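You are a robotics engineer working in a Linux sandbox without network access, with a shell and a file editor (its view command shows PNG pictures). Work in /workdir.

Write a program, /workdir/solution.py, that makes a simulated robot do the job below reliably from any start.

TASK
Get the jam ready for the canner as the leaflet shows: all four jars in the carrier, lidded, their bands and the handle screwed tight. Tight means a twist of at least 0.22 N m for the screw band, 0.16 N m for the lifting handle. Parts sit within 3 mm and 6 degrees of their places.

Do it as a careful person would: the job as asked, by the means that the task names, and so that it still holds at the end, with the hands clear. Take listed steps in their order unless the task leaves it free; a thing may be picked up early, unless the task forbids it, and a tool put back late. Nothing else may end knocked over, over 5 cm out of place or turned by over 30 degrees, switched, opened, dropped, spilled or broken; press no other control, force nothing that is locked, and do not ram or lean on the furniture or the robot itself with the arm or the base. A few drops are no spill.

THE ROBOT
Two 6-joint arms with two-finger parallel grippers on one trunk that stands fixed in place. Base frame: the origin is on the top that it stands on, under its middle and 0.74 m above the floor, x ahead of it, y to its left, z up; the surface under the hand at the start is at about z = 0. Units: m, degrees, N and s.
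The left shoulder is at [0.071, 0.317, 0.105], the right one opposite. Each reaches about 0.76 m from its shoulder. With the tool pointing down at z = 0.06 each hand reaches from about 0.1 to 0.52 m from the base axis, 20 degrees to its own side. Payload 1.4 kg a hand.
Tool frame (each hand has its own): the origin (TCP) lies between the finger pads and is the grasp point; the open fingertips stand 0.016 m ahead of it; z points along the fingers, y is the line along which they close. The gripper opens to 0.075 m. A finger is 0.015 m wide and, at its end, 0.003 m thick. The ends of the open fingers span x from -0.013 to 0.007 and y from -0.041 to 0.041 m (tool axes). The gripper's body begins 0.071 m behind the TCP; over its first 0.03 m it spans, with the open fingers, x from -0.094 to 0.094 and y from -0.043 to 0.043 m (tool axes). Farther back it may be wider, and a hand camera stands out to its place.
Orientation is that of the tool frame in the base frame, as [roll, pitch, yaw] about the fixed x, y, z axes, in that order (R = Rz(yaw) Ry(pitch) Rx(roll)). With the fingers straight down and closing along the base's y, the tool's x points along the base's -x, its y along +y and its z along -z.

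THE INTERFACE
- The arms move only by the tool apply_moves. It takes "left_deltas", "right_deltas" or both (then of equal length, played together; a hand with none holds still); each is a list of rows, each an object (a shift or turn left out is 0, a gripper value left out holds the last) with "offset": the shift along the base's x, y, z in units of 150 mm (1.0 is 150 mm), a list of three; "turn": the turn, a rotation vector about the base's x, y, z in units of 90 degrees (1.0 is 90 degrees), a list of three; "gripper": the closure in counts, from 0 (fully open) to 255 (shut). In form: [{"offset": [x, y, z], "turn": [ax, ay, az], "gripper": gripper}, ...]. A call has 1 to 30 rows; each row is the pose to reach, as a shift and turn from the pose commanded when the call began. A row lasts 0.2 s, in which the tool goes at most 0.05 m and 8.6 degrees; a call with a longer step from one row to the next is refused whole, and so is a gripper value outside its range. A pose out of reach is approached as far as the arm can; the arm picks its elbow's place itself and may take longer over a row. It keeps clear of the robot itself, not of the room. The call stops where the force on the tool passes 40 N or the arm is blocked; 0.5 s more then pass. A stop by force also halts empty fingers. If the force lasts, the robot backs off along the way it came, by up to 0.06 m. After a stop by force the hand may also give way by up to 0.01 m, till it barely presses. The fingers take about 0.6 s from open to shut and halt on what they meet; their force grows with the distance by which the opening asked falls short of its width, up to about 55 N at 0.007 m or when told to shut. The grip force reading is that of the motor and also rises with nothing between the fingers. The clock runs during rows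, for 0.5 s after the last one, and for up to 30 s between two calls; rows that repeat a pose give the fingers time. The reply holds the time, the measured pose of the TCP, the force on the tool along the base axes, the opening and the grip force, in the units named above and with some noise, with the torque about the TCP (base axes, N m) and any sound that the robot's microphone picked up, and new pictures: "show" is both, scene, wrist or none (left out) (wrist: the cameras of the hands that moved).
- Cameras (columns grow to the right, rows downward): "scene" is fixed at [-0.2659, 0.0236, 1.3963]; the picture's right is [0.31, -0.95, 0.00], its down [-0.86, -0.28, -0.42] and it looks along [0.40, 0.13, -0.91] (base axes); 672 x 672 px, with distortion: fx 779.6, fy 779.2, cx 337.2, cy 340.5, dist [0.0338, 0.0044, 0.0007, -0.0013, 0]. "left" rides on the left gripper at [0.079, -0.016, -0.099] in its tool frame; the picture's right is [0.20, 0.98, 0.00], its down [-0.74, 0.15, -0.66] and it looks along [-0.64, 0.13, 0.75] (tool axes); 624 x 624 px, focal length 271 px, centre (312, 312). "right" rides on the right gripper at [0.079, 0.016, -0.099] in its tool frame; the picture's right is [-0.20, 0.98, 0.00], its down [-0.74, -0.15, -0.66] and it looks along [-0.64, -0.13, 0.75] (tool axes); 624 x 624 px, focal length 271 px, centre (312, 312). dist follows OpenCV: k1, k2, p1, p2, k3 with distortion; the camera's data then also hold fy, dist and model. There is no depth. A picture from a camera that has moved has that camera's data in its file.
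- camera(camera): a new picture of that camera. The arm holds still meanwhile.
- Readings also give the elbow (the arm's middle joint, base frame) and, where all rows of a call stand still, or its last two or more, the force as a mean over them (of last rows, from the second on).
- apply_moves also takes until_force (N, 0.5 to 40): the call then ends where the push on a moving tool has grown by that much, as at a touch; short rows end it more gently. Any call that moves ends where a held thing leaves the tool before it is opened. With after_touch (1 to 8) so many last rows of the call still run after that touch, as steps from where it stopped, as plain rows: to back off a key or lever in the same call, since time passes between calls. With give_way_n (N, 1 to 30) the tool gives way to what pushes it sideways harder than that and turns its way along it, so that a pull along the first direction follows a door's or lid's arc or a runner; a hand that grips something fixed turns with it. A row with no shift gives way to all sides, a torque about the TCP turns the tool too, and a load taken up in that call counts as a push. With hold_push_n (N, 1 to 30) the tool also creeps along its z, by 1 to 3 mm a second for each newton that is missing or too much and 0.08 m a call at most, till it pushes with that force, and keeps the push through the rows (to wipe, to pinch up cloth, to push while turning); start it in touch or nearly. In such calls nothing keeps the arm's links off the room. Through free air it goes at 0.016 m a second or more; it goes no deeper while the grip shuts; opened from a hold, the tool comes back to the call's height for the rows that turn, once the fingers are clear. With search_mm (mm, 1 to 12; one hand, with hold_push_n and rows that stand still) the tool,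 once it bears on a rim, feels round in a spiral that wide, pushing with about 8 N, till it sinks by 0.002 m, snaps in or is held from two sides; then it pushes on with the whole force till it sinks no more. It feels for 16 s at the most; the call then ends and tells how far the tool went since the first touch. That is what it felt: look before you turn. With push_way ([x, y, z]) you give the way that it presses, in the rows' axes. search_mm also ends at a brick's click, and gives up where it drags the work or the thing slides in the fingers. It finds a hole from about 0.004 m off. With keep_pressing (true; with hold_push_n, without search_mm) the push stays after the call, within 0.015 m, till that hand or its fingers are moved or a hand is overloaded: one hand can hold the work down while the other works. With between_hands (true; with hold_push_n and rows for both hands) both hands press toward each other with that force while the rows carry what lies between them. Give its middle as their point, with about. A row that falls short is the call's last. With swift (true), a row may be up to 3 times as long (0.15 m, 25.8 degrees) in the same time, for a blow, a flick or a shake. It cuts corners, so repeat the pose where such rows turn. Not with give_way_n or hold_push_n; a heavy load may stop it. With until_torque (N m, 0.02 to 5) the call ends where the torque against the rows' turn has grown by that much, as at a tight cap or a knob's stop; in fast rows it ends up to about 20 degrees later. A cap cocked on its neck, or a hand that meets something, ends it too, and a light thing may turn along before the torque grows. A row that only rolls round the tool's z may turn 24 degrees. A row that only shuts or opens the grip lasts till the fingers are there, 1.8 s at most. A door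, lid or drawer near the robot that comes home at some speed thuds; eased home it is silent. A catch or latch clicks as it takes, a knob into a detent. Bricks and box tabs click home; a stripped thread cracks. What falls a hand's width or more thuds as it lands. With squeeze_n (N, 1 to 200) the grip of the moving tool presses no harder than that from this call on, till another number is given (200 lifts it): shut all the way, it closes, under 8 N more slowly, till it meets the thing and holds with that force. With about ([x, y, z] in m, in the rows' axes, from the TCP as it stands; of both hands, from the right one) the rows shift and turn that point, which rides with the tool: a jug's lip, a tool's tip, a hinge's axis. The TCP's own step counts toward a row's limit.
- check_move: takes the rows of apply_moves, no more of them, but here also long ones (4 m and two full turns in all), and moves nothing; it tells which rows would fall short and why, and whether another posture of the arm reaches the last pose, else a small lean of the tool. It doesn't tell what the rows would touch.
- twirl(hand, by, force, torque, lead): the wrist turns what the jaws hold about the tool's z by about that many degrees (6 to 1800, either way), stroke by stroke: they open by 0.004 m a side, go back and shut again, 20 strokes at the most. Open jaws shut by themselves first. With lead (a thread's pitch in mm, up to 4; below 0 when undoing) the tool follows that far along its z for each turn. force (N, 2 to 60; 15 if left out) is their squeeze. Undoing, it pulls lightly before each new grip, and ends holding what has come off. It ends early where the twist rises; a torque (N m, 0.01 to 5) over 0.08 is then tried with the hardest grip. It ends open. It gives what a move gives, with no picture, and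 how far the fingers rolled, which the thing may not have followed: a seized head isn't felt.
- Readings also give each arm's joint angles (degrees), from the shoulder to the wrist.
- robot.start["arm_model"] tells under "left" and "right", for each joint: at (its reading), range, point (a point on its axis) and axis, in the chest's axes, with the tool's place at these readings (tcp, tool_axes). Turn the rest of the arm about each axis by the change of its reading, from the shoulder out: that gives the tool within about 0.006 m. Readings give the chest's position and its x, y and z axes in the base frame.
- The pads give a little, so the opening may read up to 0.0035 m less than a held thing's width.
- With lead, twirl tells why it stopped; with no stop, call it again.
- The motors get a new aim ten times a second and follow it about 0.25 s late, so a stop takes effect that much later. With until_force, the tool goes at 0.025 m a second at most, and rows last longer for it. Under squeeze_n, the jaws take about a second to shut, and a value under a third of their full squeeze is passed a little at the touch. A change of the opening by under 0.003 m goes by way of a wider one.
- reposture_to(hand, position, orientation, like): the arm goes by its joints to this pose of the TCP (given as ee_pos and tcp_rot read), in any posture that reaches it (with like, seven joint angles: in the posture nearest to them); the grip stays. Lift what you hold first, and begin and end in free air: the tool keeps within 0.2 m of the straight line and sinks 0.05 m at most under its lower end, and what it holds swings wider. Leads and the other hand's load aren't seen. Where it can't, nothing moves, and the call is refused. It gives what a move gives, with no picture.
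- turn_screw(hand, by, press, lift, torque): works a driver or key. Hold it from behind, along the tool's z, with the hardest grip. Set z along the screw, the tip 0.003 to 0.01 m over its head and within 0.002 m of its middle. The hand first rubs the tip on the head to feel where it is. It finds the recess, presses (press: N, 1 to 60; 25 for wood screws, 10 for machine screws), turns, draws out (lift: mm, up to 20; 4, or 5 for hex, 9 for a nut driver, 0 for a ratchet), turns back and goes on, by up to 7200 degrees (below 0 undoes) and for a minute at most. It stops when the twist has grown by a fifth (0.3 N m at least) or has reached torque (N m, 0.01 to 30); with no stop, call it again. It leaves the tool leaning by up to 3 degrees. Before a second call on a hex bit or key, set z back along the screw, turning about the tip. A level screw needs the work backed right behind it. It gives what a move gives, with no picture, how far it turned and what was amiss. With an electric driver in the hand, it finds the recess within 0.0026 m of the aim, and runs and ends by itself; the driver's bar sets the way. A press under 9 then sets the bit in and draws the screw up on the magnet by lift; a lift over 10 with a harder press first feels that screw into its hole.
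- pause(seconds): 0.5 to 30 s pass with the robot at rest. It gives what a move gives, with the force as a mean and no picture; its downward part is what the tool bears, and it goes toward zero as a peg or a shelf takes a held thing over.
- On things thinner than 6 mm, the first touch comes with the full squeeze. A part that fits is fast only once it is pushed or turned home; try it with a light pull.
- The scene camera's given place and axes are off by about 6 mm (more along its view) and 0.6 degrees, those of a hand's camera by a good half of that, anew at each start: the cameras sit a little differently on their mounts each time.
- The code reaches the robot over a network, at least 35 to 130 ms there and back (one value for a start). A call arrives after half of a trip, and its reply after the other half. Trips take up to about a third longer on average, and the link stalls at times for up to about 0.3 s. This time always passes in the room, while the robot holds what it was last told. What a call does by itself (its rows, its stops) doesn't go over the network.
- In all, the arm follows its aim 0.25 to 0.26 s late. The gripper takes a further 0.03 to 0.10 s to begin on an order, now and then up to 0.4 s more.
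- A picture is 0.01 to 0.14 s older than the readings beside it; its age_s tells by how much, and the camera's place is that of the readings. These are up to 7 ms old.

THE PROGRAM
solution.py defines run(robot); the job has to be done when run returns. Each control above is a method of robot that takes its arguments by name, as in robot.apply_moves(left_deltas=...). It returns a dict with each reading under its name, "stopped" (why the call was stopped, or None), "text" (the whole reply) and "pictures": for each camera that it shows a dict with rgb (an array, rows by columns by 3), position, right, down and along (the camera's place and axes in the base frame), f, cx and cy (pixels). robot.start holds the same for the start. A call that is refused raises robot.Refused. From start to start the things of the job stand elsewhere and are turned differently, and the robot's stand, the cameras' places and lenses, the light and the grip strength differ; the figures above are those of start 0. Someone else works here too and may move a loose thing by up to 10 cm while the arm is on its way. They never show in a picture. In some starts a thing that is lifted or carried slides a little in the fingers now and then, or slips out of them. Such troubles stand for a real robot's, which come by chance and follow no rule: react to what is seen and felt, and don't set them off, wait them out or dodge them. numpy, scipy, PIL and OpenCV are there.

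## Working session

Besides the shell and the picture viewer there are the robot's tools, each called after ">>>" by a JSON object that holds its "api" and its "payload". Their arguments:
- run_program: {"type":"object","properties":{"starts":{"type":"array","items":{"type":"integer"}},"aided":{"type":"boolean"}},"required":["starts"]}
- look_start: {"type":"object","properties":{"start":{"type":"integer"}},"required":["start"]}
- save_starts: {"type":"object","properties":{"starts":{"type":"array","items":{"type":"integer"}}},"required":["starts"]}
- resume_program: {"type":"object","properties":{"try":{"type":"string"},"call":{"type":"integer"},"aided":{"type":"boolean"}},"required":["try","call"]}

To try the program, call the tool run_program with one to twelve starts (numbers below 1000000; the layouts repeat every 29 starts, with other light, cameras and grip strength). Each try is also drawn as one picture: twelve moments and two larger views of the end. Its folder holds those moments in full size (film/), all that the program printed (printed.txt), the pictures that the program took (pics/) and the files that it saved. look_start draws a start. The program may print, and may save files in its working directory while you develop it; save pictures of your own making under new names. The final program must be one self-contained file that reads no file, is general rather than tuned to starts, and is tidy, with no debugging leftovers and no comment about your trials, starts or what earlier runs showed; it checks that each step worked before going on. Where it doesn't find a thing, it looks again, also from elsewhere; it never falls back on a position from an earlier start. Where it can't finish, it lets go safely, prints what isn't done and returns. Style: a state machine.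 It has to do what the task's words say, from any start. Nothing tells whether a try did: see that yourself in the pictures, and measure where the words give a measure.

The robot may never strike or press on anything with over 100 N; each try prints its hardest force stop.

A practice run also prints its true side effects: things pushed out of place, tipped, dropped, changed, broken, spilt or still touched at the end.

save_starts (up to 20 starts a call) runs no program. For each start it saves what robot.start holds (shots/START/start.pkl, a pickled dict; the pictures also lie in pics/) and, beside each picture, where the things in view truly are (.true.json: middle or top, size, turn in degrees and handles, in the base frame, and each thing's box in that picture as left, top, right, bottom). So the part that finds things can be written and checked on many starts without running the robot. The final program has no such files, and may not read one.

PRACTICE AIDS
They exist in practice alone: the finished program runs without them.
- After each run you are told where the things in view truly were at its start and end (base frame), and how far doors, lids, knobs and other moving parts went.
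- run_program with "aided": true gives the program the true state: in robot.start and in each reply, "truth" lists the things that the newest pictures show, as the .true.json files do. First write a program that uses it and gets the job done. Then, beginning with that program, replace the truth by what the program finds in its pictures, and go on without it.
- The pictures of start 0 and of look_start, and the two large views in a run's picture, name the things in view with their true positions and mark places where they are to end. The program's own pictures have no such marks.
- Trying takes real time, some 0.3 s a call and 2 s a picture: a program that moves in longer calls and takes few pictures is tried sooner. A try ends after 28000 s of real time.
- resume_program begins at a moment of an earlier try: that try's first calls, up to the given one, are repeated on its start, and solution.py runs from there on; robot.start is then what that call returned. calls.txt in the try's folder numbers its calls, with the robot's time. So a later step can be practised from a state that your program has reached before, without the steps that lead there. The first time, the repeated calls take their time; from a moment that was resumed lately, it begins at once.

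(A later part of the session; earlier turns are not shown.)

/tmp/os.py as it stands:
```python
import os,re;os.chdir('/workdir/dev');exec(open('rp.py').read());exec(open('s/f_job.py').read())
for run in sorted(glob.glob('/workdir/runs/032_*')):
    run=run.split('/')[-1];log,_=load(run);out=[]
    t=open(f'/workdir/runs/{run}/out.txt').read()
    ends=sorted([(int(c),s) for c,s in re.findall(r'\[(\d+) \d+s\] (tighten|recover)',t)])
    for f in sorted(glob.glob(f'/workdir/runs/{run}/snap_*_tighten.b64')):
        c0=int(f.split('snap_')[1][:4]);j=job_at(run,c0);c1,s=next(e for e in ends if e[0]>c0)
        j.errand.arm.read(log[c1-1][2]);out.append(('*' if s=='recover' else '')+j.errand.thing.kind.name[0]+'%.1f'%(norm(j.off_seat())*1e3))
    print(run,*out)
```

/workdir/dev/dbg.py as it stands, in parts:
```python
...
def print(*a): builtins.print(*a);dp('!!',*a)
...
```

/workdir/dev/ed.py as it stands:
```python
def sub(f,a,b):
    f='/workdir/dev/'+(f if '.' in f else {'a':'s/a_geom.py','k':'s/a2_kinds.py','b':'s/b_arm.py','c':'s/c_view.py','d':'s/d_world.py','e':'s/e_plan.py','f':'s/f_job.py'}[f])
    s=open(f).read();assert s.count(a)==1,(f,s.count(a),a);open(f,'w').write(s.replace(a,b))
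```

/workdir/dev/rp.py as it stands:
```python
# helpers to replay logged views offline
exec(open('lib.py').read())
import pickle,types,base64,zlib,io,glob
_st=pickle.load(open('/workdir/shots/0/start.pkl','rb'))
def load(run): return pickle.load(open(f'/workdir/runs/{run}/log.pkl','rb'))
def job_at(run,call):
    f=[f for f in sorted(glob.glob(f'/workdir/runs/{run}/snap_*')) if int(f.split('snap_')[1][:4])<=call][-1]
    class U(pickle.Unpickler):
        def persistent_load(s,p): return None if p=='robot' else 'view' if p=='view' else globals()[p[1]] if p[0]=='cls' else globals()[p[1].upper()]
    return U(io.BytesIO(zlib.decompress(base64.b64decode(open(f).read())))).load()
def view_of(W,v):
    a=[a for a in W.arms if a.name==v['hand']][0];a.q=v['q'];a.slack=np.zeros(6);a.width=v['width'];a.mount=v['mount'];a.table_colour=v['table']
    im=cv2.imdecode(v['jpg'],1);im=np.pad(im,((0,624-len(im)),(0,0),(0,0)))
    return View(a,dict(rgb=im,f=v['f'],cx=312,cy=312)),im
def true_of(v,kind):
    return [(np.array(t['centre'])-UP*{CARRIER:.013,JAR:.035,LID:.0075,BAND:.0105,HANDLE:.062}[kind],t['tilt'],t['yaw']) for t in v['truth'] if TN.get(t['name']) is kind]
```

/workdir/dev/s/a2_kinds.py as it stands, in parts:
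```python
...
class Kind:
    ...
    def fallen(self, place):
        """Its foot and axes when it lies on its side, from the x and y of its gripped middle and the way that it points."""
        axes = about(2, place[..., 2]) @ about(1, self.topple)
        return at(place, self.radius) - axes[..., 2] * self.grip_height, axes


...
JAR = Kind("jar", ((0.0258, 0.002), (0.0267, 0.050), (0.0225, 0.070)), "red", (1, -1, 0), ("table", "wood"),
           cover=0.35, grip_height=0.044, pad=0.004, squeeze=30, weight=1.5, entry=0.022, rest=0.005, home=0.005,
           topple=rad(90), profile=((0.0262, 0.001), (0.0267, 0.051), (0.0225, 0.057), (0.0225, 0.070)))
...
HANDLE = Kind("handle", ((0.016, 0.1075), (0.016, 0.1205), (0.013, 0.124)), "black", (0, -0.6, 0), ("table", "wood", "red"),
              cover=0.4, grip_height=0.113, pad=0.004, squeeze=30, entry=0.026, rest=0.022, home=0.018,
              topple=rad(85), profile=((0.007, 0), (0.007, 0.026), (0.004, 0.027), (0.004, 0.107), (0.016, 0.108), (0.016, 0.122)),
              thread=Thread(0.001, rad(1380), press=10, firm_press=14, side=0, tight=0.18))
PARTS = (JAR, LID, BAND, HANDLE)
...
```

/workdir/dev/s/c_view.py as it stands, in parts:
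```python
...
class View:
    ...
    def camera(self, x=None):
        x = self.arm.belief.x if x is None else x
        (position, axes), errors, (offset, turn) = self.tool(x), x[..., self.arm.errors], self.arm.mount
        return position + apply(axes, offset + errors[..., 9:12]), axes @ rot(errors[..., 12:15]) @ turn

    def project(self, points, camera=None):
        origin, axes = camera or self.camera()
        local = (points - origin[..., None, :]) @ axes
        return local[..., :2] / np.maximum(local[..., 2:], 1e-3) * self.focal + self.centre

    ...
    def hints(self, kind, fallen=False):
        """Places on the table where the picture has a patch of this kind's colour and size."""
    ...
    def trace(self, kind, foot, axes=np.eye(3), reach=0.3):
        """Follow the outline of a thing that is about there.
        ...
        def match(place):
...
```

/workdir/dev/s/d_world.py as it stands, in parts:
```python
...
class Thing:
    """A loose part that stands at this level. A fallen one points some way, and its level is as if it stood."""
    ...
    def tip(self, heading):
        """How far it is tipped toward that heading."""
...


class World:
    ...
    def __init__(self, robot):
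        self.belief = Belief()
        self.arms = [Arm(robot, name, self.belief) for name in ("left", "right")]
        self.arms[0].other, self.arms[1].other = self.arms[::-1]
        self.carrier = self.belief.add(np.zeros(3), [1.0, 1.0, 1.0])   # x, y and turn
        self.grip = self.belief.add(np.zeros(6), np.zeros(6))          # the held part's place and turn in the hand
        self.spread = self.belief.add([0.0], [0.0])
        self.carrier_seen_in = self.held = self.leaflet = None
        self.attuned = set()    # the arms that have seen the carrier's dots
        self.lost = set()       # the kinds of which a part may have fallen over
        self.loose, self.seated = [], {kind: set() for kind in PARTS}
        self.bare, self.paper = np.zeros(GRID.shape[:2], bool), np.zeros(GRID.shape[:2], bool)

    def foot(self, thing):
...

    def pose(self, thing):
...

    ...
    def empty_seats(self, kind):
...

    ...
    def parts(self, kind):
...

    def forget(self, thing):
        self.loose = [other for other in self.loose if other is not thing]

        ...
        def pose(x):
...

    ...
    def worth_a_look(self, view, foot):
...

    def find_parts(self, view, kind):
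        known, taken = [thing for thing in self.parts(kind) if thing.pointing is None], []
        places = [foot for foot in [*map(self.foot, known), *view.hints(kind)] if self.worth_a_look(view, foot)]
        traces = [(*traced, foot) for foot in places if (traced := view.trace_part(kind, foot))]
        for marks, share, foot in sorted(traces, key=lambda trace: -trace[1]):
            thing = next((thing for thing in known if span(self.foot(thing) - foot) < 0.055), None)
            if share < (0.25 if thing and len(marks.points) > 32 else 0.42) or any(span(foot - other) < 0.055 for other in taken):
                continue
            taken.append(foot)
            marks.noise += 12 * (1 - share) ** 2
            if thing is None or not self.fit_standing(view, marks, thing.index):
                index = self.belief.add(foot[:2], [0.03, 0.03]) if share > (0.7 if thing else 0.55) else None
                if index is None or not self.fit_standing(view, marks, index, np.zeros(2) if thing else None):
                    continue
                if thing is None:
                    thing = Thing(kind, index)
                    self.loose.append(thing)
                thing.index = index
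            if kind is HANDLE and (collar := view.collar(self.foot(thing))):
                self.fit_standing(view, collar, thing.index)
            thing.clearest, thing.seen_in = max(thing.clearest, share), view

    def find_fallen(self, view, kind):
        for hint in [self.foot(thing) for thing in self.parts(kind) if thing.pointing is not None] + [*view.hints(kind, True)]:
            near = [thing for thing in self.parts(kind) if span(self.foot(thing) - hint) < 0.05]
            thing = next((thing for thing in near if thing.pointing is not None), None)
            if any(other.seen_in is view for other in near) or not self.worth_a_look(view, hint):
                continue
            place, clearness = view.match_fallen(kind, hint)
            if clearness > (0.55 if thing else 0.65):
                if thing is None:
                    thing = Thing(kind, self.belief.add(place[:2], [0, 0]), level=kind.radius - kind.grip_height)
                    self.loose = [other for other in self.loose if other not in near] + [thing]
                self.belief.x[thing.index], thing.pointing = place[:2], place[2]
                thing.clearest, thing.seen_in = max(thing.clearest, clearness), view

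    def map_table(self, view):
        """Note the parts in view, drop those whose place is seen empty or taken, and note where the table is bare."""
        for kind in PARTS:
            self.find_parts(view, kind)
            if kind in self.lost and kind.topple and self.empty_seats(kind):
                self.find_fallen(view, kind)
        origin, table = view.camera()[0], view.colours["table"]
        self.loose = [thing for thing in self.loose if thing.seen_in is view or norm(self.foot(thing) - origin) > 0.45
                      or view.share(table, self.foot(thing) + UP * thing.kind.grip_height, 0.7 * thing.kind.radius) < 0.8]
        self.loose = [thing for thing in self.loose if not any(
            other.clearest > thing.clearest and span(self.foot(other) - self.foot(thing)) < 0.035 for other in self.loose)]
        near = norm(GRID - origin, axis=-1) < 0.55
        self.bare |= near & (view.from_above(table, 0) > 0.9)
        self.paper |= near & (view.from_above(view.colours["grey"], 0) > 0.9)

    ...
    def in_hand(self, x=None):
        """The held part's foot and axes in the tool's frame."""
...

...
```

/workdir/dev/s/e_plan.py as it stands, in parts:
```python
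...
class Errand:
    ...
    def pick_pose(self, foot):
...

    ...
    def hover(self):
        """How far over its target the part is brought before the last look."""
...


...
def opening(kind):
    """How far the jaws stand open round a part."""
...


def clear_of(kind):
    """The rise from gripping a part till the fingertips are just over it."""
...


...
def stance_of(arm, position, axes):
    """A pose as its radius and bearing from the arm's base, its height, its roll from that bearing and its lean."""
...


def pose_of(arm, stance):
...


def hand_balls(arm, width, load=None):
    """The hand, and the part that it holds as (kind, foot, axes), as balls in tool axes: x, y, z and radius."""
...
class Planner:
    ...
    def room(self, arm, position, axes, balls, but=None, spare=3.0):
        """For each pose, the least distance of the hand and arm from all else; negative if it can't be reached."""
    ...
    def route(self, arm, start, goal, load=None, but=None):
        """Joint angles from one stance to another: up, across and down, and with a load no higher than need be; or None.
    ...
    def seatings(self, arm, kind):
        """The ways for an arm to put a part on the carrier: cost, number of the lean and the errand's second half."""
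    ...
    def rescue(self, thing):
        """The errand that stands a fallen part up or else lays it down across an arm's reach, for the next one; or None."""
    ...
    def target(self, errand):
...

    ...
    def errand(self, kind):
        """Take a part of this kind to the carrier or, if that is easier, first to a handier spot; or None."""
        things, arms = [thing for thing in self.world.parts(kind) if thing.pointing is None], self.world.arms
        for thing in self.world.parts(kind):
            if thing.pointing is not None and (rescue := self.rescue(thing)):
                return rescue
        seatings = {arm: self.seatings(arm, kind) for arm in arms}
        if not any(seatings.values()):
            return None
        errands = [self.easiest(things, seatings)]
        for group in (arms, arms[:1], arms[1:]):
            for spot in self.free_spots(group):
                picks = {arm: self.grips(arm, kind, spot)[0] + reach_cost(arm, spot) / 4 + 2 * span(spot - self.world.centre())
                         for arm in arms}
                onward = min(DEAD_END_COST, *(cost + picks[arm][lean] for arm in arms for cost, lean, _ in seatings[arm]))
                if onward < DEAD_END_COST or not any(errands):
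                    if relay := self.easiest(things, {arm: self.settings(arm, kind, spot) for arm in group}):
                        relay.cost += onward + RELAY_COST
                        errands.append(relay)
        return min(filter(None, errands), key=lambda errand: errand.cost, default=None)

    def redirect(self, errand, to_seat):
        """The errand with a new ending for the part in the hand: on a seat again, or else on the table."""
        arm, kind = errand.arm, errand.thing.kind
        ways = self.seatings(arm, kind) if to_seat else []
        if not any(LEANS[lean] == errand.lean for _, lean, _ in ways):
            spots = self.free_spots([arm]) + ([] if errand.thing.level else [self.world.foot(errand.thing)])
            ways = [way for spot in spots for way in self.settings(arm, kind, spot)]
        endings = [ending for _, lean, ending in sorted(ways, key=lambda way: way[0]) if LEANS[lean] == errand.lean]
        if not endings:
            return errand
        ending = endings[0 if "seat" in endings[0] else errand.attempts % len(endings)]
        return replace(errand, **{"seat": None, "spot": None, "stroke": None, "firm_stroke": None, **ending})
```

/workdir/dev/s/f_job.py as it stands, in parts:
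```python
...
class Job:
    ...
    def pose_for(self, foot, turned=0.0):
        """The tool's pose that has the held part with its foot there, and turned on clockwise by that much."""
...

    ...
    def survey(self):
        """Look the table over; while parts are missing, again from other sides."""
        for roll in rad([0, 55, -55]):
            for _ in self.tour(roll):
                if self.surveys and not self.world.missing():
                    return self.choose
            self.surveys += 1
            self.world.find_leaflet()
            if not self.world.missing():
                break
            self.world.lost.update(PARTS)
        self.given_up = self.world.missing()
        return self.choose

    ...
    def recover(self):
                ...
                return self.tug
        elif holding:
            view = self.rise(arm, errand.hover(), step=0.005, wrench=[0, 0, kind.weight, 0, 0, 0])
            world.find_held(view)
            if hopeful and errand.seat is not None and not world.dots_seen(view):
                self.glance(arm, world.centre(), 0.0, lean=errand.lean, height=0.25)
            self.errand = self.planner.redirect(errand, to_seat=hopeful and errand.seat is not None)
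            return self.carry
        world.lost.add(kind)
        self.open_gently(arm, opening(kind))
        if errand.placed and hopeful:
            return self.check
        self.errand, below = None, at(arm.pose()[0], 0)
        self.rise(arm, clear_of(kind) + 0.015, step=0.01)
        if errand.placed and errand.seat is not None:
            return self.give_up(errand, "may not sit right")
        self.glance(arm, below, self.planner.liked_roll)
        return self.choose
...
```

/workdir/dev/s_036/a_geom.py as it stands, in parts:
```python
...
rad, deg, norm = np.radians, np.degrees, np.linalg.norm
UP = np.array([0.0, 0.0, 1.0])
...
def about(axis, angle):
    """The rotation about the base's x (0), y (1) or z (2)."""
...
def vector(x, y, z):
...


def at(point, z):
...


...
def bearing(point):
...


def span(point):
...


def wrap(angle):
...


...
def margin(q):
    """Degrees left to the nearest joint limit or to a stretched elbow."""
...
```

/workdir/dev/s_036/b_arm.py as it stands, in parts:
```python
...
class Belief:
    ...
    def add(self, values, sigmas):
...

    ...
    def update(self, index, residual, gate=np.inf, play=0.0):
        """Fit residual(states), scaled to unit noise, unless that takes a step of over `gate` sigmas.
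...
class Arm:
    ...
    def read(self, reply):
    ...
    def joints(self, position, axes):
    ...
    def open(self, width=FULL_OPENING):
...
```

```bash
cd /workdir/dev; cat > /tmp/s2.py <<'P'
import os;os.chdir('/workdir/dev')
exec(open('rp.py').read())
run='037_start126';log,views=load(run)
for v in views:
    if 55<=v['call']<=75: print(v['call'],[(t['name'],t['centre'],t['tilt']) for t in v['truth'] if t['name']=='lifting handle'])
j=job_at(run,69);W=j.world
print([(t.kind.name,W.foot(t)*1e3) for t in W.loose if t.kind is HANDLE])
a=W.arms[0]
for i in range(68,75):
    n,k,o=log[i];print(i+1,n,len(k.get('left_deltas',[])),o['left_ee_pos'],o['left_tcp_rot'])
e=j.planner.errand(JAR)
pos,ax=e.pick_pose(W.foot(e.thing)+UP*np.array([[0],[clear_of(JAR)]]))
print(pos,deg(e.pick_heading),j.planner.room(a,pos,ax,hand_balls(a,opening(JAR)),W.foot(e.thing)))
h=[t for t in W.loose if t.kind is HANDLE][0]
print((W.foot(h)+UP*.116-pos)@ax)
print('141')
run='037_start141';j=job_at(run,71);W=j.world;e=j.errand;a=e.arm;P=j.planner
goal=stance_of(a,*j.pose_for(P.target(e)+UP*e.hover()));start=stance_of(a,*a.pose())
print(start,goal,margin(a.joints(*pose_of(a,[start,goal]))),deg(a.joints(*pose_of(a,[start,goal]))))
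load_=(JAR,*W.in_hand());print(P.room(a,*pose_of(a,[start,goal]),hand_balls(a,.053,load_)),P.route(a,start,goal,load_))
print([(t.kind.name,W.foot(t)*1e3,t.pointing) for t in W.loose])
P
python /tmp/s2.py
```

```text
55 [('lifting handle', [0.298, 0.356, 0.062], 0)]
57 [('lifting handle', [0.298, 0.356, 0.062], 0)]
58 [('lifting handle', [0.298, 0.356, 0.062], 0)]
62 [('lifting handle', [0.298, 0.356, 0.062], 0)]
63 [('lifting handle', [0.298, 0.356, 0.062], 0)]
69 [('lifting handle', [0.298, 0.356, 0.062], 0)]
73 [('lifting handle', [0.298, 0.356, 0.062], 0)]
74 [('lifting handle', [0.278, 0.366, 0.06], 21)]
[('handle', array([297.5 , 355.09,   0.  ]))]
69 apply_moves 11 [0.3437, 0.4354, 0.0907] [176.3, 15.7, -72.0]
70 apply_moves 1 [0.3439, 0.4357, 0.0912] [176.4, 15.7, -72.0]
71 apply_moves 22 [0.3731, 0.4456, 0.1509] [172.0, 13.0, -165.9]
72 apply_moves 22 [0.346, 0.438, 0.1495] [-177.5, -36.7, 107.0]
73 apply_moves 1 [0.346, 0.438, 0.1495] [-177.4, -36.7, 107.0]
74 apply_moves 9 [0.315, 0.451, 0.1267] [-161.4, -44.4, 91.3]
75 apply_moves 1 [0.3149, 0.451, 0.1266] [-161.3, -44.4, 91.2]
[[0.34 0.44 0.03]
 [0.34 0.44 0.08]] 287.2482232503485 [0.01 0.01]
[[-0.01 -0.07 -0.11]
 [-0.03 -0.07 -0.07]]
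141
[ 0.29 -0.6   0.04 -1.58  0.7 ] [ 0.27  0.72  0.06  1.73 -0.88] [ 9.39 23.8 ] [[ -20.95   11.15  113.69   65.6   -38.63 -108.61]
 [  74.95   21.46  118.9    64.2   -43.25   54.8 ]]
[0.02 0.04] None
[('lid', array([ 304.04, -153.73,    0.  ]), None), ('lid', array([133.31, -71.53,   0.  ]), None), ('lid', array([337.33,  31.57,   0.  ]), None), ('lid', array([305.76, -61.27,   0.  ]), None), ('band', array([261.4 ,   8.12,   0.  ]), None), ('band', array([ 158.52, -255.64,    0.  ]), None), ('jar', array([209.31, 201.46,   0.  ]), None), ('band', array([455.7 , -14.75,   0.  ]), None), ('band', array([ 335.52, -345.02,    0.  ]), None), ('handle', array([445.51, 553.87,   0.  ]), None), ('jar', array([156.87, 373.11,   0.  ]), None), ('jar', array([235.3 , 641.22,   0.  ]), None)]
```

```bash
cd /workdir/dev; cat ed.py; cp -r s s_037; python - <<'P'
from ed import sub
sub('k','''    topple: float = 0       # how far it is tipped when it has fallen over ...
    profile: tuple = ()     # ... and the circles that make its shape then
''','''    profile: tuple = ()     # the circles that make its shape, if it can be stood up again after a fall
''')
sub('k','''    def fallen(self, place):
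        """Its foot and axes when it lies on its side, from the x and y of its gripped middle and the way that it points."""
        axes = about(2, place[..., 2]) @ about(1, self.topple)
        return at(place, self.radius) - axes[..., 2] * self.grip_height, axes
''','''    def fallen(self, place):
        """Its foot and axes when it lies on its side, from the x and y of its gripped middle and the way that it points."""
        axes = about(2, place[2]) @ about(1, np.pi / 2)
        return at(place, self.radius) - axes[:, 2] * self.grip_height, axes
''')
sub('k','topple=rad(90), profile=','profile=')
sub('k','''              topple=rad(85), profile=((0.007, 0), (0.007, 0.026), (0.004, 0.027), (0.004, 0.107), (0.016, 0.108), (0.016, 0.122)),
''','')
sub('d','np.copysign(self.kind.topple, ','np.copysign(np.pi / 2, ')
sub('c','''    def match_fallen(self, kind, point):
        """The place of a part that lies on its side about there, and how well its shape stands out from the table."""
''','''    def match_shape(self, kind, pose, places):
        """From these places on, seek the one at whose pose a part's shape stands out best from the table, and how well."""
''')
sub('c','foot, axes = kind.fallen(place)','foot, axes = pose(place)')
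sub('c','''        places = [vector(point[0], point[1], way) for way in rad(np.arange(0, 360, 12))]
''','')
sub('c','''        return places[0], match(places[0])
''','''        return places[0], match(places[0])

    def match_fallen(self, kind, point):
        """The x, y and pointing of a part that lies on its side about there; None unless it plainly looks so."""
        place, lying = self.match_shape(kind, kind.fallen, [at(point, way) for way in rad(np.arange(0, 360, 12))])
        standing = self.match_shape(kind, lambda place: (at(place, 0), np.eye(3)), [point, place])[1]
        return place, lying, standing
''')
P
cat > /tmp/s3.py <<'P'
import os,sys,time;os.chdir('/workdir/dev')
exec(open('rp.py').read())
rows=[]
for run in sys.argv[1:]:
    run='037_start'+run;log,views=load(run)
    vs=[v for v in views if any(t['name']=='jam jar' and t['tilt']>80 and t['centre'][2]<.03 for t in v['truth'] or []) and not v['job'][2]]
    for v in vs[:9]:
        W=job_at(run,v['call']).world if glob.glob(f'/workdir/runs/{run}/snap_*') else None
        n=min(len(W.belief.x),len(v['x']));W.belief.x[:n]=v['x'][:n]
        view,im=view_of(W,v)
        for h in view.hints(JAR,True):
            if not W.worth_a_look(view,h): continue
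            t=min([t for t in v['truth'] if t['name']=='jam jar'],key=lambda t:span(np.array(t['centre'])-h))
            d=span(np.array(t['centre'])-h);t0=time.process_time()
            place,a,b=view.match_fallen(JAR,h)
            lab='none' if d>.06 else 'FALLEN' if t['tilt']>80 else 'stand'
            err=(deg(wrap(place[2]-rad(t['yaw']+90)+np.pi/2)%np.pi-np.pi/2),span(np.array(t['centre'])-at(place,0))*1e3,deg(wrap(place[2]-bearing(at(place,0)-np.array(t['centre']))))) if lab=='FALLEN' else ()
            print(run,v['call'],v['state'],lab,f'lying {a:.2f} standing {b:.2f} diff {a-b:.2f} dist {norm(h-view.camera()[0]):.2f} pt {deg(place[2])%360:.0f}',np.round(err),f'{time.process_time()-t0:.1f}s',flush=True)
P
python /tmp/s3.py 118 119 122 124 126 128 > /tmp/o1.txt 2>&1 & python /tmp/s3.py 130 131 134 136 141 143 > /tmp/o2.txt 2>&1; wait; cat /tmp/o1.txt /tmp/o2.txt | grep FALLEN; cat /tmp/o1.txt /tmp/o2.txt | grep -v FALLEN | awk '$6>0.55 && $10>-0.05'; cat /tmp/o1.txt /tmp/o2.txt | grep -vc FALLEN
```

```text
def sub(f,a,b):
    f='/workdir/dev/'+(f if '.' in f else {'a':'s/a_geom.py','k':'s/a2_kinds.py','b':'s/b_arm.py','c':'s/c_view.py','d':'s/d_world.py','e':'s/e_plan.py','f':'s/f_job.py'}[f])
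    s=open(f).read();assert s.count(a)==1,(f,s.count(a),a);open(f,'w').write(s.replace(a,b))
037_start118 56 recover FALLEN lying 0.70 standing 0.54 diff 0.17 dist 0.17 pt 238 [-1.  7. 97.] 0.6s
037_start118 57 recover FALLEN lying 0.89 standing 0.54 diff 0.35 dist 0.29 pt 239 [ 0. 13. 13.] 0.5s
037_start118 57 recover FALLEN lying 0.90 standing 0.56 diff 0.34 dist 0.31 pt 240 [ 1. 13. 13.] 0.5s
037_start118 59 approach FALLEN lying 0.82 standing 0.77 diff 0.05 dist 0.23 pt 238 [-1. 12. 21.] 0.6s
037_start118 59 approach FALLEN lying 0.63 standing 0.60 diff 0.03 dist 0.27 pt 57 [ -2.  22. -12.] 0.6s
037_start118 60 approach FALLEN lying 0.79 standing 0.30 diff 0.49 dist 0.15 pt 240 [ 1. 13. 18.] 0.7s
037_start118 60 approach FALLEN lying 0.46 standing 0.05 diff 0.41 dist 0.21 pt 65 [ 6. 32. -4.] 0.6s
037_start119 51 recover FALLEN lying 0.80 standing 0.47 diff 0.33 dist 0.26 pt 228 [ 0. 11. -1.] 0.5s
037_start119 53 recover FALLEN lying 0.93 standing 0.19 diff 0.74 dist 0.34 pt 230 [ 2. 14. -9.] 0.5s
037_start119 58 approach FALLEN lying 0.81 standing 0.76 diff 0.05 dist 0.23 pt 230 [  2.  11. -19.] 0.6s
037_start119 59 approach FALLEN lying 0.74 standing 0.33 diff 0.41 dist 0.15 pt 228 [-0. 13. -9.] 0.8s
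037_start122 59 recover FALLEN lying 0.80 standing 0.44 diff 0.36 dist 0.24 pt 124 [-1.  7. 54.] 0.5s
037_start122 59 recover FALLEN lying 0.81 standing 0.44 diff 0.37 dist 0.24 pt 125 [-0.  8. 52.] 0.5s
037_start122 60 recover FALLEN lying 0.92 standing 0.44 diff 0.48 dist 0.32 pt 124 [-1. 11. 39.] 0.5s
037_start122 60 recover FALLEN lying 0.93 standing 0.44 diff 0.49 dist 0.36 pt 125 [-0. 11. 40.] 0.5s
037_start122 62 approach FALLEN lying 0.86 standing 0.50 diff 0.36 dist 0.25 pt 124 [-1. 11. 37.] 0.6s
037_start122 62 approach FALLEN lying 0.69 standing 0.50 diff 0.19 dist 0.27 pt 298 [ -7.  11. -30.] 0.7s
037_start122 63 approach FALLEN lying 0.87 standing 0.51 diff 0.36 dist 0.17 pt 125 [ 0. 11. 47.] 0.6s
037_start122 63 approach FALLEN lying 0.69 standing 0.51 diff 0.18 dist 0.21 pt 300 [ -5.  14. -38.] 0.8s
037_start122 75 check FALLEN lying 0.80 standing 0.45 diff 0.34 dist 0.18 pt 35 [ 0. 10.  5.] 0.7s
037_start122 75 check FALLEN lying 0.31 standing 0.13 diff 0.19 dist 0.22 pt 37 [ 2. 34.  1.] 0.5s
037_start122 77 approach FALLEN lying 0.91 standing 0.48 diff 0.43 dist 0.25 pt 35 [ 0. 10.  6.] 0.7s
037_start122 77 approach FALLEN lying 0.60 standing 0.48 diff 0.13 dist 0.27 pt 201 [-14.   9.   4.] 0.6s
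037_start122 78 approach FALLEN lying 0.78 standing 0.41 diff 0.37 dist 0.17 pt 34 [-1. 11.  7.] 0.7s
037_start122 78 approach FALLEN lying 0.29 standing 0.25 diff 0.04 dist 0.21 pt 196 [-19.  90. 153.] 0.5s
037_start122 89 check FALLEN lying 0.83 standing 0.52 diff 0.31 dist 0.19 pt 151 [-0.  7. 41.] 0.6s
037_start122 89 check FALLEN lying 0.64 standing 0.52 diff 0.12 dist 0.22 pt 341 [ 10.  16. -23.] 0.6s
037_start122 91 approach FALLEN lying 0.72 standing 0.47 diff 0.25 dist 0.24 pt 150 [-1.  6. 35.] 0.5s
037_start122 91 approach FALLEN lying 0.71 standing 0.44 diff 0.27 dist 0.23 pt 151 [-0.  7. 38.] 0.5s
037_start124 67 recover FALLEN lying 0.83 standing 0.43 diff 0.39 dist 0.26 pt 30 [1. 5. 1.] 0.4s
037_start124 68 recover FALLEN lying 0.92 standing 0.45 diff 0.46 dist 0.34 pt 30 [ 1. 10. 15.] 0.4s
037_start124 68 recover FALLEN lying 0.92 standing 0.45 diff 0.47 dist 0.37 pt 30 [ 1. 11. 18.] 0.4s
037_start124 70 approach FALLEN lying 0.79 standing 0.45 diff 0.34 dist 0.23 pt 29 [0. 9. 4.] 0.5s
037_start124 70 approach FALLEN lying 0.79 standing 0.44 diff 0.35 dist 0.22 pt 29 [0. 8. 4.] 0.5s
037_start124 71 approach FALLEN lying 0.87 standing 0.44 diff 0.42 dist 0.21 pt 28 [-1. 10. 10.] 0.4s
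037_start124 71 approach FALLEN lying 0.88 standing 0.43 diff 0.45 dist 0.21 pt 29 [ 0. 10.  8.] 0.6s
037_start126 54 recover FALLEN lying 0.82 standing 0.21 diff 0.60 dist 0.17 pt 95 [ 1. 43. -1.] 0.6s
037_start126 55 recover FALLEN lying 0.90 standing 0.48 diff 0.42 dist 0.31 pt 275 [ 1.  8. 18.] 0.5s
037_start126 57 approach FALLEN lying 0.90 standing 0.56 diff 0.33 dist 0.27 pt 274 [ 0.  8. 17.] 0.6s
037_start126 58 approach FALLEN lying 0.88 standing 0.67 diff 0.20 dist 0.19 pt 274 [-0.  7.  4.] 0.7s
037_start126 58 approach FALLEN lying 0.89 standing 0.67 diff 0.21 dist 0.21 pt 274 [-0.  7.  6.] 0.6s
037_start126 69 check FALLEN lying 0.88 standing 0.70 diff 0.19 dist 0.20 pt 287 [ 1.  7. 13.] 0.5s
037_start126 69 check FALLEN lying 0.61 standing 0.70 diff -0.09 dist 0.22 pt 97 [-9. 12. -1.] 0.5s
037_start126 73 approach FALLEN lying 0.78 standing 0.46 diff 0.32 dist 0.27 pt 286 [ 0.  8. 24.] 0.4s
037_start126 74 approach FALLEN lying 0.86 standing 0.49 diff 0.37 dist 0.25 pt 289 [ 3. 10.  2.] 0.5s
037_start126 78 approach FALLEN lying 0.76 standing 0.46 diff 0.30 dist 0.23 pt 286 [-0. 10. 14.] 0.5s
037_start126 82 approach FALLEN lying 0.82 standing 0.47 diff 0.35 dist 0.27 pt 286 [ 0.  7. 20.] 0.5s
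037_start128 57 recover FALLEN lying 0.74 standing 0.51 diff 0.23 dist 0.17 pt 270 [-3.  5. 26.] 0.6s
037_start128 59 recover FALLEN lying 0.92 standing 0.18 diff 0.74 dist 0.34 pt 272 [-1. 10. -8.] 0.5s
037_start128 61 approach FALLEN lying 0.80 standing 0.76 diff 0.04 dist 0.23 pt 272 [-1.  7. 13.] 0.5s
037_start128 61 approach FALLEN lying 0.81 standing 0.76 diff 0.05 dist 0.25 pt 273 [-0.  7. 15.] 0.7s
037_start128 62 approach FALLEN lying 0.71 standing 0.30 diff 0.41 dist 0.15 pt 270 [ -3.   7. -11.] 0.6s
037_start130 65 recover FALLEN lying 0.55 standing 0.48 diff 0.07 dist 0.17 pt 301 [ 0. 35. -2.] 0.8s
037_start130 67 recover FALLEN lying 0.92 standing 0.22 diff 0.70 dist 0.30 pt 121 [-0.  9. 11.] 0.5s
037_start130 69 approach FALLEN lying 0.76 standing 0.47 diff 0.29 dist 0.28 pt 121 [ 0.  7. 11.] 0.4s
037_start130 70 approach FALLEN lying 0.81 standing 0.42 diff 0.39 dist 0.21 pt 121 [-0.  9. 21.] 0.5s
037_start131 48 recover FALLEN lying 0.57 standing 0.01 diff 0.56 dist 0.17 pt 301 [-0. 47.  3.] 0.8s
037_start131 50 recover FALLEN lying 0.86 standing 0.27 diff 0.60 dist 0.30 pt 122 [ 1. 10.  5.] 0.4s
037_start131 56 approach FALLEN lying 0.86 standing 0.49 diff 0.36 dist 0.24 pt 121 [ -0.  10. -11.] 0.6s
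037_start131 57 approach FALLEN lying 0.84 standing 0.43 diff 0.41 dist 0.17 pt 121 [ 0. 10.  4.] 0.6s
037_start131 71 check FALLEN lying 0.89 standing 0.50 diff 0.39 dist 0.19 pt 68 [  1.   9. -10.] 0.6s
037_start131 73 approach FALLEN lying 0.84 standing 0.46 diff 0.38 dist 0.25 pt 67 [  0.   6. -13.] 0.5s
037_start131 74 approach FALLEN lying 0.85 standing 0.43 diff 0.42 dist 0.21 pt 67 [ 0.  8. -8.] 0.6s
037_start134 60 recover FALLEN lying 0.76 standing 0.47 diff 0.30 dist 0.25 pt 232 [ -1.   7. -17.] 0.6s
037_start134 62 recover FALLEN lying 0.90 standing 0.18 diff 0.73 dist 0.30 pt 233 [  0.  10. -26.] 0.5s
037_start134 68 approach FALLEN lying 0.53 standing 0.62 diff -0.08 dist 0.23 pt 239 [  6.   9. -35.] 0.5s
037_start134 69 approach FALLEN lying 0.61 standing 0.44 diff 0.17 dist 0.15 pt 235 [  2.   9. -15.] 0.8s
037_start134 69 approach FALLEN lying 0.23 standing 0.19 diff 0.04 dist 0.21 pt 56 [ 3. 25.  5.] 0.4s
037_start136 52 recover FALLEN lying 0.81 standing 0.16 diff 0.65 dist 0.16 pt 113 [-2. 23.  4.] 0.7s
037_start136 53 recover FALLEN lying 0.89 standing 0.65 diff 0.24 dist 0.32 pt 294 [ -1.  11. -12.] 0.5s
037_start136 55 approach FALLEN lying 0.86 standing 0.50 diff 0.36 dist 0.26 pt 294 [-1. 11. -3.] 0.6s
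037_start136 55 approach FALLEN lying 0.86 standing 0.52 diff 0.33 dist 0.27 pt 294 [-1. 11. -3.] 0.5s
037_start136 56 approach FALLEN lying 0.86 standing 0.54 diff 0.32 dist 0.20 pt 294 [-1. 11. -2.] 0.5s
037_start136 56 approach FALLEN lying 0.77 standing 0.54 diff 0.23 dist 0.22 pt 291 [-4. 12. -3.] 0.7s
037_start136 66 check FALLEN lying 0.83 standing 0.50 diff 0.34 dist 0.21 pt 344 [ 1. 13.  4.] 0.6s
037_start136 66 check FALLEN lying 0.84 standing 0.54 diff 0.30 dist 0.23 pt 344 [ 1. 13.  2.] 0.6s
037_start136 68 approach FALLEN lying 0.93 standing 0.72 diff 0.21 dist 0.20 pt 344 [ 1. 11. 11.] 0.7s
037_start136 68 approach FALLEN lying 0.60 standing 0.72 diff -0.12 dist 0.26 pt 165 [ 2. 20. -6.] 0.8s
037_start136 69 approach FALLEN lying 0.64 standing 0.41 diff 0.23 dist 0.15 pt 346 [ 3. 11.  5.] 0.8s
037_start136 69 approach FALLEN lying 0.57 standing 0.24 diff 0.33 dist 0.20 pt 151 [-12.  11.  19.] 0.5s
037_start141 61 recover FALLEN lying 0.81 standing 0.45 diff 0.36 dist 0.26 pt 55 [-0.  7. -5.] 0.5s
037_start141 63 recover FALLEN lying 0.74 standing 0.18 diff 0.56 dist 0.34 pt 55 [ 0. 11. 12.] 0.4s
037_start141 66 approach FALLEN lying 0.77 standing 0.54 diff 0.22 dist 0.19 pt 54 [-1.  8. -5.] 0.6s
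037_start141 66 approach FALLEN lying 0.43 standing 0.21 diff 0.22 dist 0.24 pt 232 [-3. 28.  0.] 0.6s
037_start141 67 approach FALLEN lying 0.67 standing 0.44 diff 0.23 dist 0.16 pt 52 [-3.  8.  3.] 0.7s
037_start141 67 approach FALLEN lying 0.38 standing 0.43 diff -0.05 dist 0.19 pt 230 [-5. 23. -1.] 0.5s
037_start141 112 carry FALLEN lying 0.50 standing 0.40 diff 0.10 dist 0.17 pt 57 [-2.  8.  1.] 0.7s
037_start143 58 recover FALLEN lying 0.57 standing 0.23 diff 0.34 dist 0.17 pt 23 [-2. 35.  3.] 0.7s
037_start143 60 recover FALLEN lying 0.88 standing 0.28 diff 0.60 dist 0.31 pt 206 [  1.   9. -11.] 0.5s
037_start143 63 approach FALLEN lying 0.85 standing 0.64 diff 0.20 dist 0.23 pt 205 [ 0.  9. -3.] 0.6s
037_start143 63 approach FALLEN lying 0.84 standing 0.64 diff 0.20 dist 0.26 pt 205 [0. 8. 1.] 0.6s
037_start143 64 approach FALLEN lying 0.76 standing 0.37 diff 0.39 dist 0.16 pt 207 [ 2. 10. -1.] 0.7s
037_start122 59 recover stand lying 0.86 standing 0.65 diff 0.21 dist 0.31 pt 183 [] 0.5s
037_start122 91 approach stand lying 0.87 standing 0.80 diff 0.07 dist 0.29 pt 152 [] 0.5s
037_start126 78 approach stand lying 0.61 standing 0.58 diff 0.03 dist 0.35 pt 57 [] 0.4s
037_start128 57 recover none lying 0.71 standing 0.53 diff 0.18 dist 0.22 pt 92 [] 0.7s
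037_start136 52 recover none lying 0.67 standing 0.14 diff 0.53 dist 0.23 pt 109 [] 0.7s
112
```

```bash
cd /workdir/dev; python - <<'P'
from ed import sub
sub('c','''        """The x, y and pointing of a part that lies on its side about there; None unless it plainly looks so."""
        place, lying = self.match_shape(kind, kind.fallen, [at(point, way) for way in rad(np.arange(0, 360, 12))])
        standing = self.match_shape(kind, lambda place: (at(place, 0), np.eye(3)), [point, place])[1]
        return place, lying, standing
''','''        """The x, y and pointing of a part that lies on its side about there, how well it fits, and how well it would upright."""
        place, lying = self.match_shape(kind, kind.fallen, [at(point, way) for way in rad(np.arange(0, 360, 12))])
        return place, lying, self.match_shape(kind, lambda place: (at(place, 0), np.eye(3)), [point, place])[1]
''')
sub('d','''        self.lost = set()       # the kinds of which a part may have fallen over
''','''        self.seeks_fallen = False
''')
s=open('s/d_world.py').read();a=s.index('    def find_fallen');b=s.index('    def map_table')
open('s/d_world.py','w').write(s[:a]+'''    def find_fallen(self, view, kind):
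        known, standing = self.fallen(kind), self.standing(kind)
        places = [foot for foot in [*map(self.foot, known), *view.hints(kind, fallen=True)]
                  if self.worth_a_look(view, foot) and all(span(foot - self.foot(thing)) > 0.05 for thing in standing)]
        for place, lying, upright in sorted((view.match_fallen(kind, foot) for foot in places), key=lambda match: -match[1]):
            thing = next((thing for thing in self.fallen(kind) if span(self.foot(thing) - place) < 0.05), None)
            if thing is None and lying > max(0.75, upright + 0.1) and len(self.parts(kind)) < len(self.empty_seats(kind)):
                thing = Thing(kind, self.belief.add(place[:2], [0, 0]), level=kind.radius - kind.grip_height)
                self.loose.append(thing)
            if thing and thing.seen_in is not view and lying > 0.55:
                self.belief.x[thing.index], thing.pointing, thing.seen_in = place[:2], place[2], view

'''+s[b:])
sub('d','''            if kind in self.lost and kind.topple and self.empty_seats(kind):
''','''            if self.seeks_fallen and kind.profile and len(self.standing(kind)) < len(self.empty_seats(kind)):
''')
sub('d','''        known, taken = [thing for thing in self.parts(kind) if thing.pointing is None], []
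''','''        known, taken = self.standing(kind), []
''')
sub('d','''    def forget(self, thing):
''','''    def standing(self, kind):
        return [thing for thing in self.parts(kind) if thing.pointing is None]

    def fallen(self, kind):
        return [thing for thing in self.parts(kind) if thing.pointing is not None]

    def forget(self, thing):
''')
sub('f','''            self.world.lost.update(PARTS)
''','''            self.world.seeks_fallen = True
''')
sub('f','''        world.lost.add(kind)
''','')
sub('e','''        things, arms = [thing for thing in self.world.parts(kind) if thing.pointing is None], self.world.arms
        for thing in self.world.parts(kind):
            if thing.pointing is not None and (rescue := self.rescue(thing)):
                return rescue
''','''        things, arms = self.world.standing(kind), self.world.arms
        if rescue := next(filter(None, map(self.rescue, self.world.fallen(kind))), None):
            return rescue
''')
sub('e','''        arm, kind = errand.arm, errand.thing.kind
        ways = self.seatings(arm, kind) if to_seat else []
''','''        arm, kind = errand.arm, errand.thing.kind
        if tip := errand.thing.tip(errand.pick_heading):
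            return replace(errand, spot=self.world.foot(errand.thing), place_heading=errand.pick_heading, tip=tip)
        ways = self.seatings(arm, kind) if to_seat else []
''')
P
cat > /tmp/s4.py <<'P'
import os,sys,time;os.chdir('/workdir/dev')
exec(open('rp.py').read())
for run in '118 119 122 124 126 128 130 131 134 136 141 143'.split():
    run='037_start'+run;log,views=load(run)
    vs=[v for v in views if any(t['name']=='jam jar' and t['tilt']>80 and t['centre'][2]<.03 for t in v['truth'] or []) and not v['job'][2]]
    out=[]
    for v in vs[:12]:
        W=job_at(run,v['call']).world
        n=min(len(W.belief.x),len(v['x']));W.belief.x[:n]=v['x'][:n]
        view,im=view_of(W,v)
        t=[t for t in v['truth'] if t['name']=='jam jar' and t['tilt']>80][0]
        out.append(round(max([0]+[tr[1] for h in view.hints(JAR) if span(h-np.array(t['centre']))<.06 and (tr:=view.trace(JAR,h))]),2))
    print(run,out)
P
python /tmp/s4.py; sed -n 1,200p mock.py | head -90
```

```text
037_start118 [0, np.float64(0.23), np.float64(0.4), np.float64(0.12)]
037_start119 [np.float64(0.21), np.float64(0.21), np.float64(0.46), np.float64(0.29)]
037_start122 [np.float64(0.25), np.float64(0.19), np.float64(0.17), 0, np.float64(0.1), np.float64(0.15), np.float64(0.12), np.float64(0.12), np.float64(0.25), 0]
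037_start124 [np.float64(0.17), np.float64(0.31), np.float64(0.23), np.float64(0.17)]
037_start126 [0, np.float64(0.31), np.float64(0.42), np.float64(0.29), np.float64(0.4), np.float64(0.19), np.float64(0.15), np.float64(0.19), np.float64(0.27), np.float64(0.23)]
037_start128 [0, np.float64(0.19), np.float64(0.46), np.float64(0.4)]
037_start130 [0, np.float64(0.1), np.float64(0.17), np.float64(0.19)]
037_start131 [0, np.float64(0.08), np.float64(0.23), np.float64(0.33), np.float64(0.23), np.float64(0.21), 0]
037_start134 [np.float64(0.21), np.float64(0.21), np.float64(0.31), np.float64(0.15)]
037_start136 [0, np.float64(0.42), np.float64(0.25), 0, np.float64(0.17), np.float64(0.29), 0]
037_start141 [np.float64(0.25), np.float64(0.15), np.float64(0.31), np.float64(0.31), np.float64(0.19)]
037_start143 [0, np.float64(0.1), np.float64(0.44), 0]
# flow test of the state machine on an ideal fake robot, perception stubbed, with injected stops
import sys,random,collections
sys.argv,ARGS=sys.argv[:1],sys.argv[1:]
exec(open('pl1.py').read().split("if __name__")[0]);exec(open('s/f_job.py').read())
class Fake:
    class Refused(Exception): pass
    def __init__(s,p):
        s.start=st;s.p=p;s.n=0;s.w={h:.075 for h in('left','right')}
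        s.pose={h:(np.array(st[h+'_ee_pos']),Rotation.from_euler('xyz',st[h+'_tcp_rot'],degrees=True).as_matrix()) for h in('left','right')}
        s.cmd=dict(s.pose)
    def reply(s,stop=None):
        o=dict(st);o.update(stopped=stop,text='');e=s.job.errand
        for h,(p,R) in s.pose.items():
            o[h+'_ee_pos']=list(p);o[h+'_tcp_rot']=list(Rotation.from_matrix(R).as_euler('xyz',degrees=True));o[h+'_grip_width']=s.w[h]
            o[h+'_moment']=[0,0,.45 if e and e.thing.kind.thread and e.turned>e.thing.kind.thread.free_run+1 else .05];o[h+'_ft_force']=[0,0,30]
        return o
    def reposture_to(s,hand,**k): s.cmd[hand]=s.pose[hand];return s.reply()
    def apply_moves(s,show='none',squeeze_n=None,**k):
        (h,rows),=k.items();h=h.split('_')[0];s.n+=1;p,R=s.cmd[h];assert len(rows)<=30;lp,lR=p,R
        for r in rows:
            P,RR=p+np.array(r['offset'])*.15,rot(np.array(r['turn'])*rad(90))@R
            if norm(P-lp)>.05 or norm(rotvec(RR@lR.T))>rad(8.6): raise s.Refused('step')
            lp,lR=P,RR
            if 'gripper' in r: s.w[h]=max(.075*(1-r['gripper']/255),2*s.job.errand.thing.kind.radius-.001 if r['gripper']==255 else 0)
        s.cmd[h]=lp,lR;a=[a for a in s.job.world.arms if a.name==h][0];q=inverse(a.base,lp,lR)-a.strain(a.q,a.wrench);d=q-a.q
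        s.pose[h]=forward(a.base,a.q+np.sign(d)*np.maximum(abs(d)-friction_lag(a.base,q,d),0))
        if random.random()<s.p:
            if random.random()<.15 and s.job.world.held and not s.job.errand.turned:
                s.w[h]=0;W=s.job.world;W.loose.append(s.job.errand.thing)
            s.cmd=dict(s.pose);return s.reply('force')
        return s.reply()
class V:
    def __init__(s,arm,pic): s.arm=arm
    def shows(s,k,f): return True
    def measure(s,k,f): return (f+[.003,0,0],True) if random.random()<PC else None if random.random()<PC else (f,False)
View=V
def fc(s,v): s.carrier_seen_in=v;s.attuned=set(s.arms)
def mt(s,v):
    for t in s.loose: t.seen_in=v
World.find_carrier=fc;World.map_table=mt;World.find_held=lambda s,v:True;World.find_leaflet=lambda s:None
_rel=Job.release
def release(s):
    e=s.errand
    if e.seat is None: s.world.loose.append(Thing(e.thing.kind,s.world.belief.add(e.spot[:2],[0,0])))
    return _rel(s)
Job.release=release
k,p,PC=int(ARGS[0]),float(ARGS[1]),float(ARGS[2]);random.seed(int(ARGS[3]) if len(ARGS)>3 else 0)
r=Fake(p);j=Job(r);j.world=world_of(k);j.planner.world=j.world;r.job=j
for a in j.world.arms: a.robot=r
C=collections.Counter()
for n in 'choose approach grasp lift carry place engage screw tug regrip tighten release check refit recover finish'.split():
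    def w(n,f=getattr(Job,n)):
        def g(s):
            C[n]+=1
            if n=='tug': s.errand.caught=s.errand.caught or random.random()<.6
            return f(s)
        g.__name__=n;setattr(Job,n,g)
    w(n)
j.run();print(r.n,dict(C))
```

```bash
cd /workdir/dev; cat > /tmp/s5.py <<'P'
import os,sys,time;os.chdir('/workdir/dev')
exec(open('rp.py').read())
tiles=[]
for run in '118 119 122 124 128 130 131 134 136 143'.split():
    run='037_start'+run;log,views=load(run)
    vs=[v for v in views if any(t['name']=='lifting handle' and t['tilt']>70 for t in v['truth'] or []) and not v['job'][2]]
    k=0
    for v in vs:
        W=job_at(run,v['call']).world
        n=min(len(W.belief.x),len(v['x']));W.belief.x[:n]=v['x'][:n]
        view,im=view_of(W,v)
        t=[t for t in v['truth'] if t['name']=='lifting handle'][0]
        c=np.array(t['centre']);u=view.project(c[None])[0]
        if not(70<u[0]<554 and 70<u[1]<330) or norm(c-view.camera()[0])>.42: continue
        x,y=np.int32(u);crop=im[y-70:y+70,x-70:x+70]
        tile=cv2.resize(crop[...,::-1],None,fx=1.5,fy=1.5,interpolation=cv2.INTER_CUBIC)
        m=np.dstack([view.colours['black'],view.colours['teal'],view.colours['white']])[y-70:y+70,x-70:x+70]
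        tiles.append(np.vstack([tile,cv2.resize(np.uint8(m*255),None,fx=1.5,fy=1.5)]));print(run,v['call'],t['centre'],t['tilt'],t['yaw'],round(norm(c-view.camera()[0]),2))
        k+=1
        if k==2: break
tiles=tiles[:18];tiles+=[tiles[0]*0]*(18-len(tiles))
cv2.imwrite('/tmp/h_fallen.png',np.vstack([np.hstack(tiles[i:i+6]) for i in (0,6,12)]))
P
python /tmp/s5.py; sed -n '/^\[219/,$p' ../runs/032_start12/out.txt | cut -c1-200 | head -50
```

```text
037_start118 89 [0.122, 0.635, 0.012] 85 117.0 0.28
037_start118 90 [0.122, 0.635, 0.012] 85 117.0 0.35
037_start119 87 [0.151, -0.032, 0.012] 85 -144.0 0.28
037_start119 88 [0.151, -0.032, 0.012] 85 -144.0 0.34
037_start122 172 [0.095, 0.581, 0.012] 85 -154.0 0.27
037_start122 173 [0.095, 0.581, 0.012] 85 -154.0 0.32
037_start124 105 [0.245, 0.052, 0.012] 85 -13.0 0.34
037_start124 106 [0.245, 0.052, 0.012] 85 -13.0 0.36
037_start128 94 [0.218, 0.496, 0.012] 85 40.0 0.26
037_start128 95 [0.218, 0.496, 0.012] 85 40.0 0.31
037_start130 103 [0.032, 0.598, 0.012] 85 48.0 0.36
037_start130 109 [0.032, 0.598, 0.012] 85 48.0 0.35
037_start131 102 [0.382, 0.41, 0.012] 85 -142.0 0.27
037_start131 103 [0.382, 0.41, 0.012] 85 -142.0 0.32
037_start134 95 [0.148, 0.579, 0.012] 85 8.0 0.27
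037_start134 96 [0.148, 0.579, 0.012] 85 8.0 0.3
037_start136 95 [0.175, 0.638, 0.012] 85 -127.0 0.28
037_start136 97 [0.175, 0.638, 0.012] 85 -127.0 0.31
037_start143 96 [0.305, 0.225, 0.015] 82 -31.0 0.32
037_start143 98 [0.305, 0.225, 0.015] 82 -31.0 0.33
```

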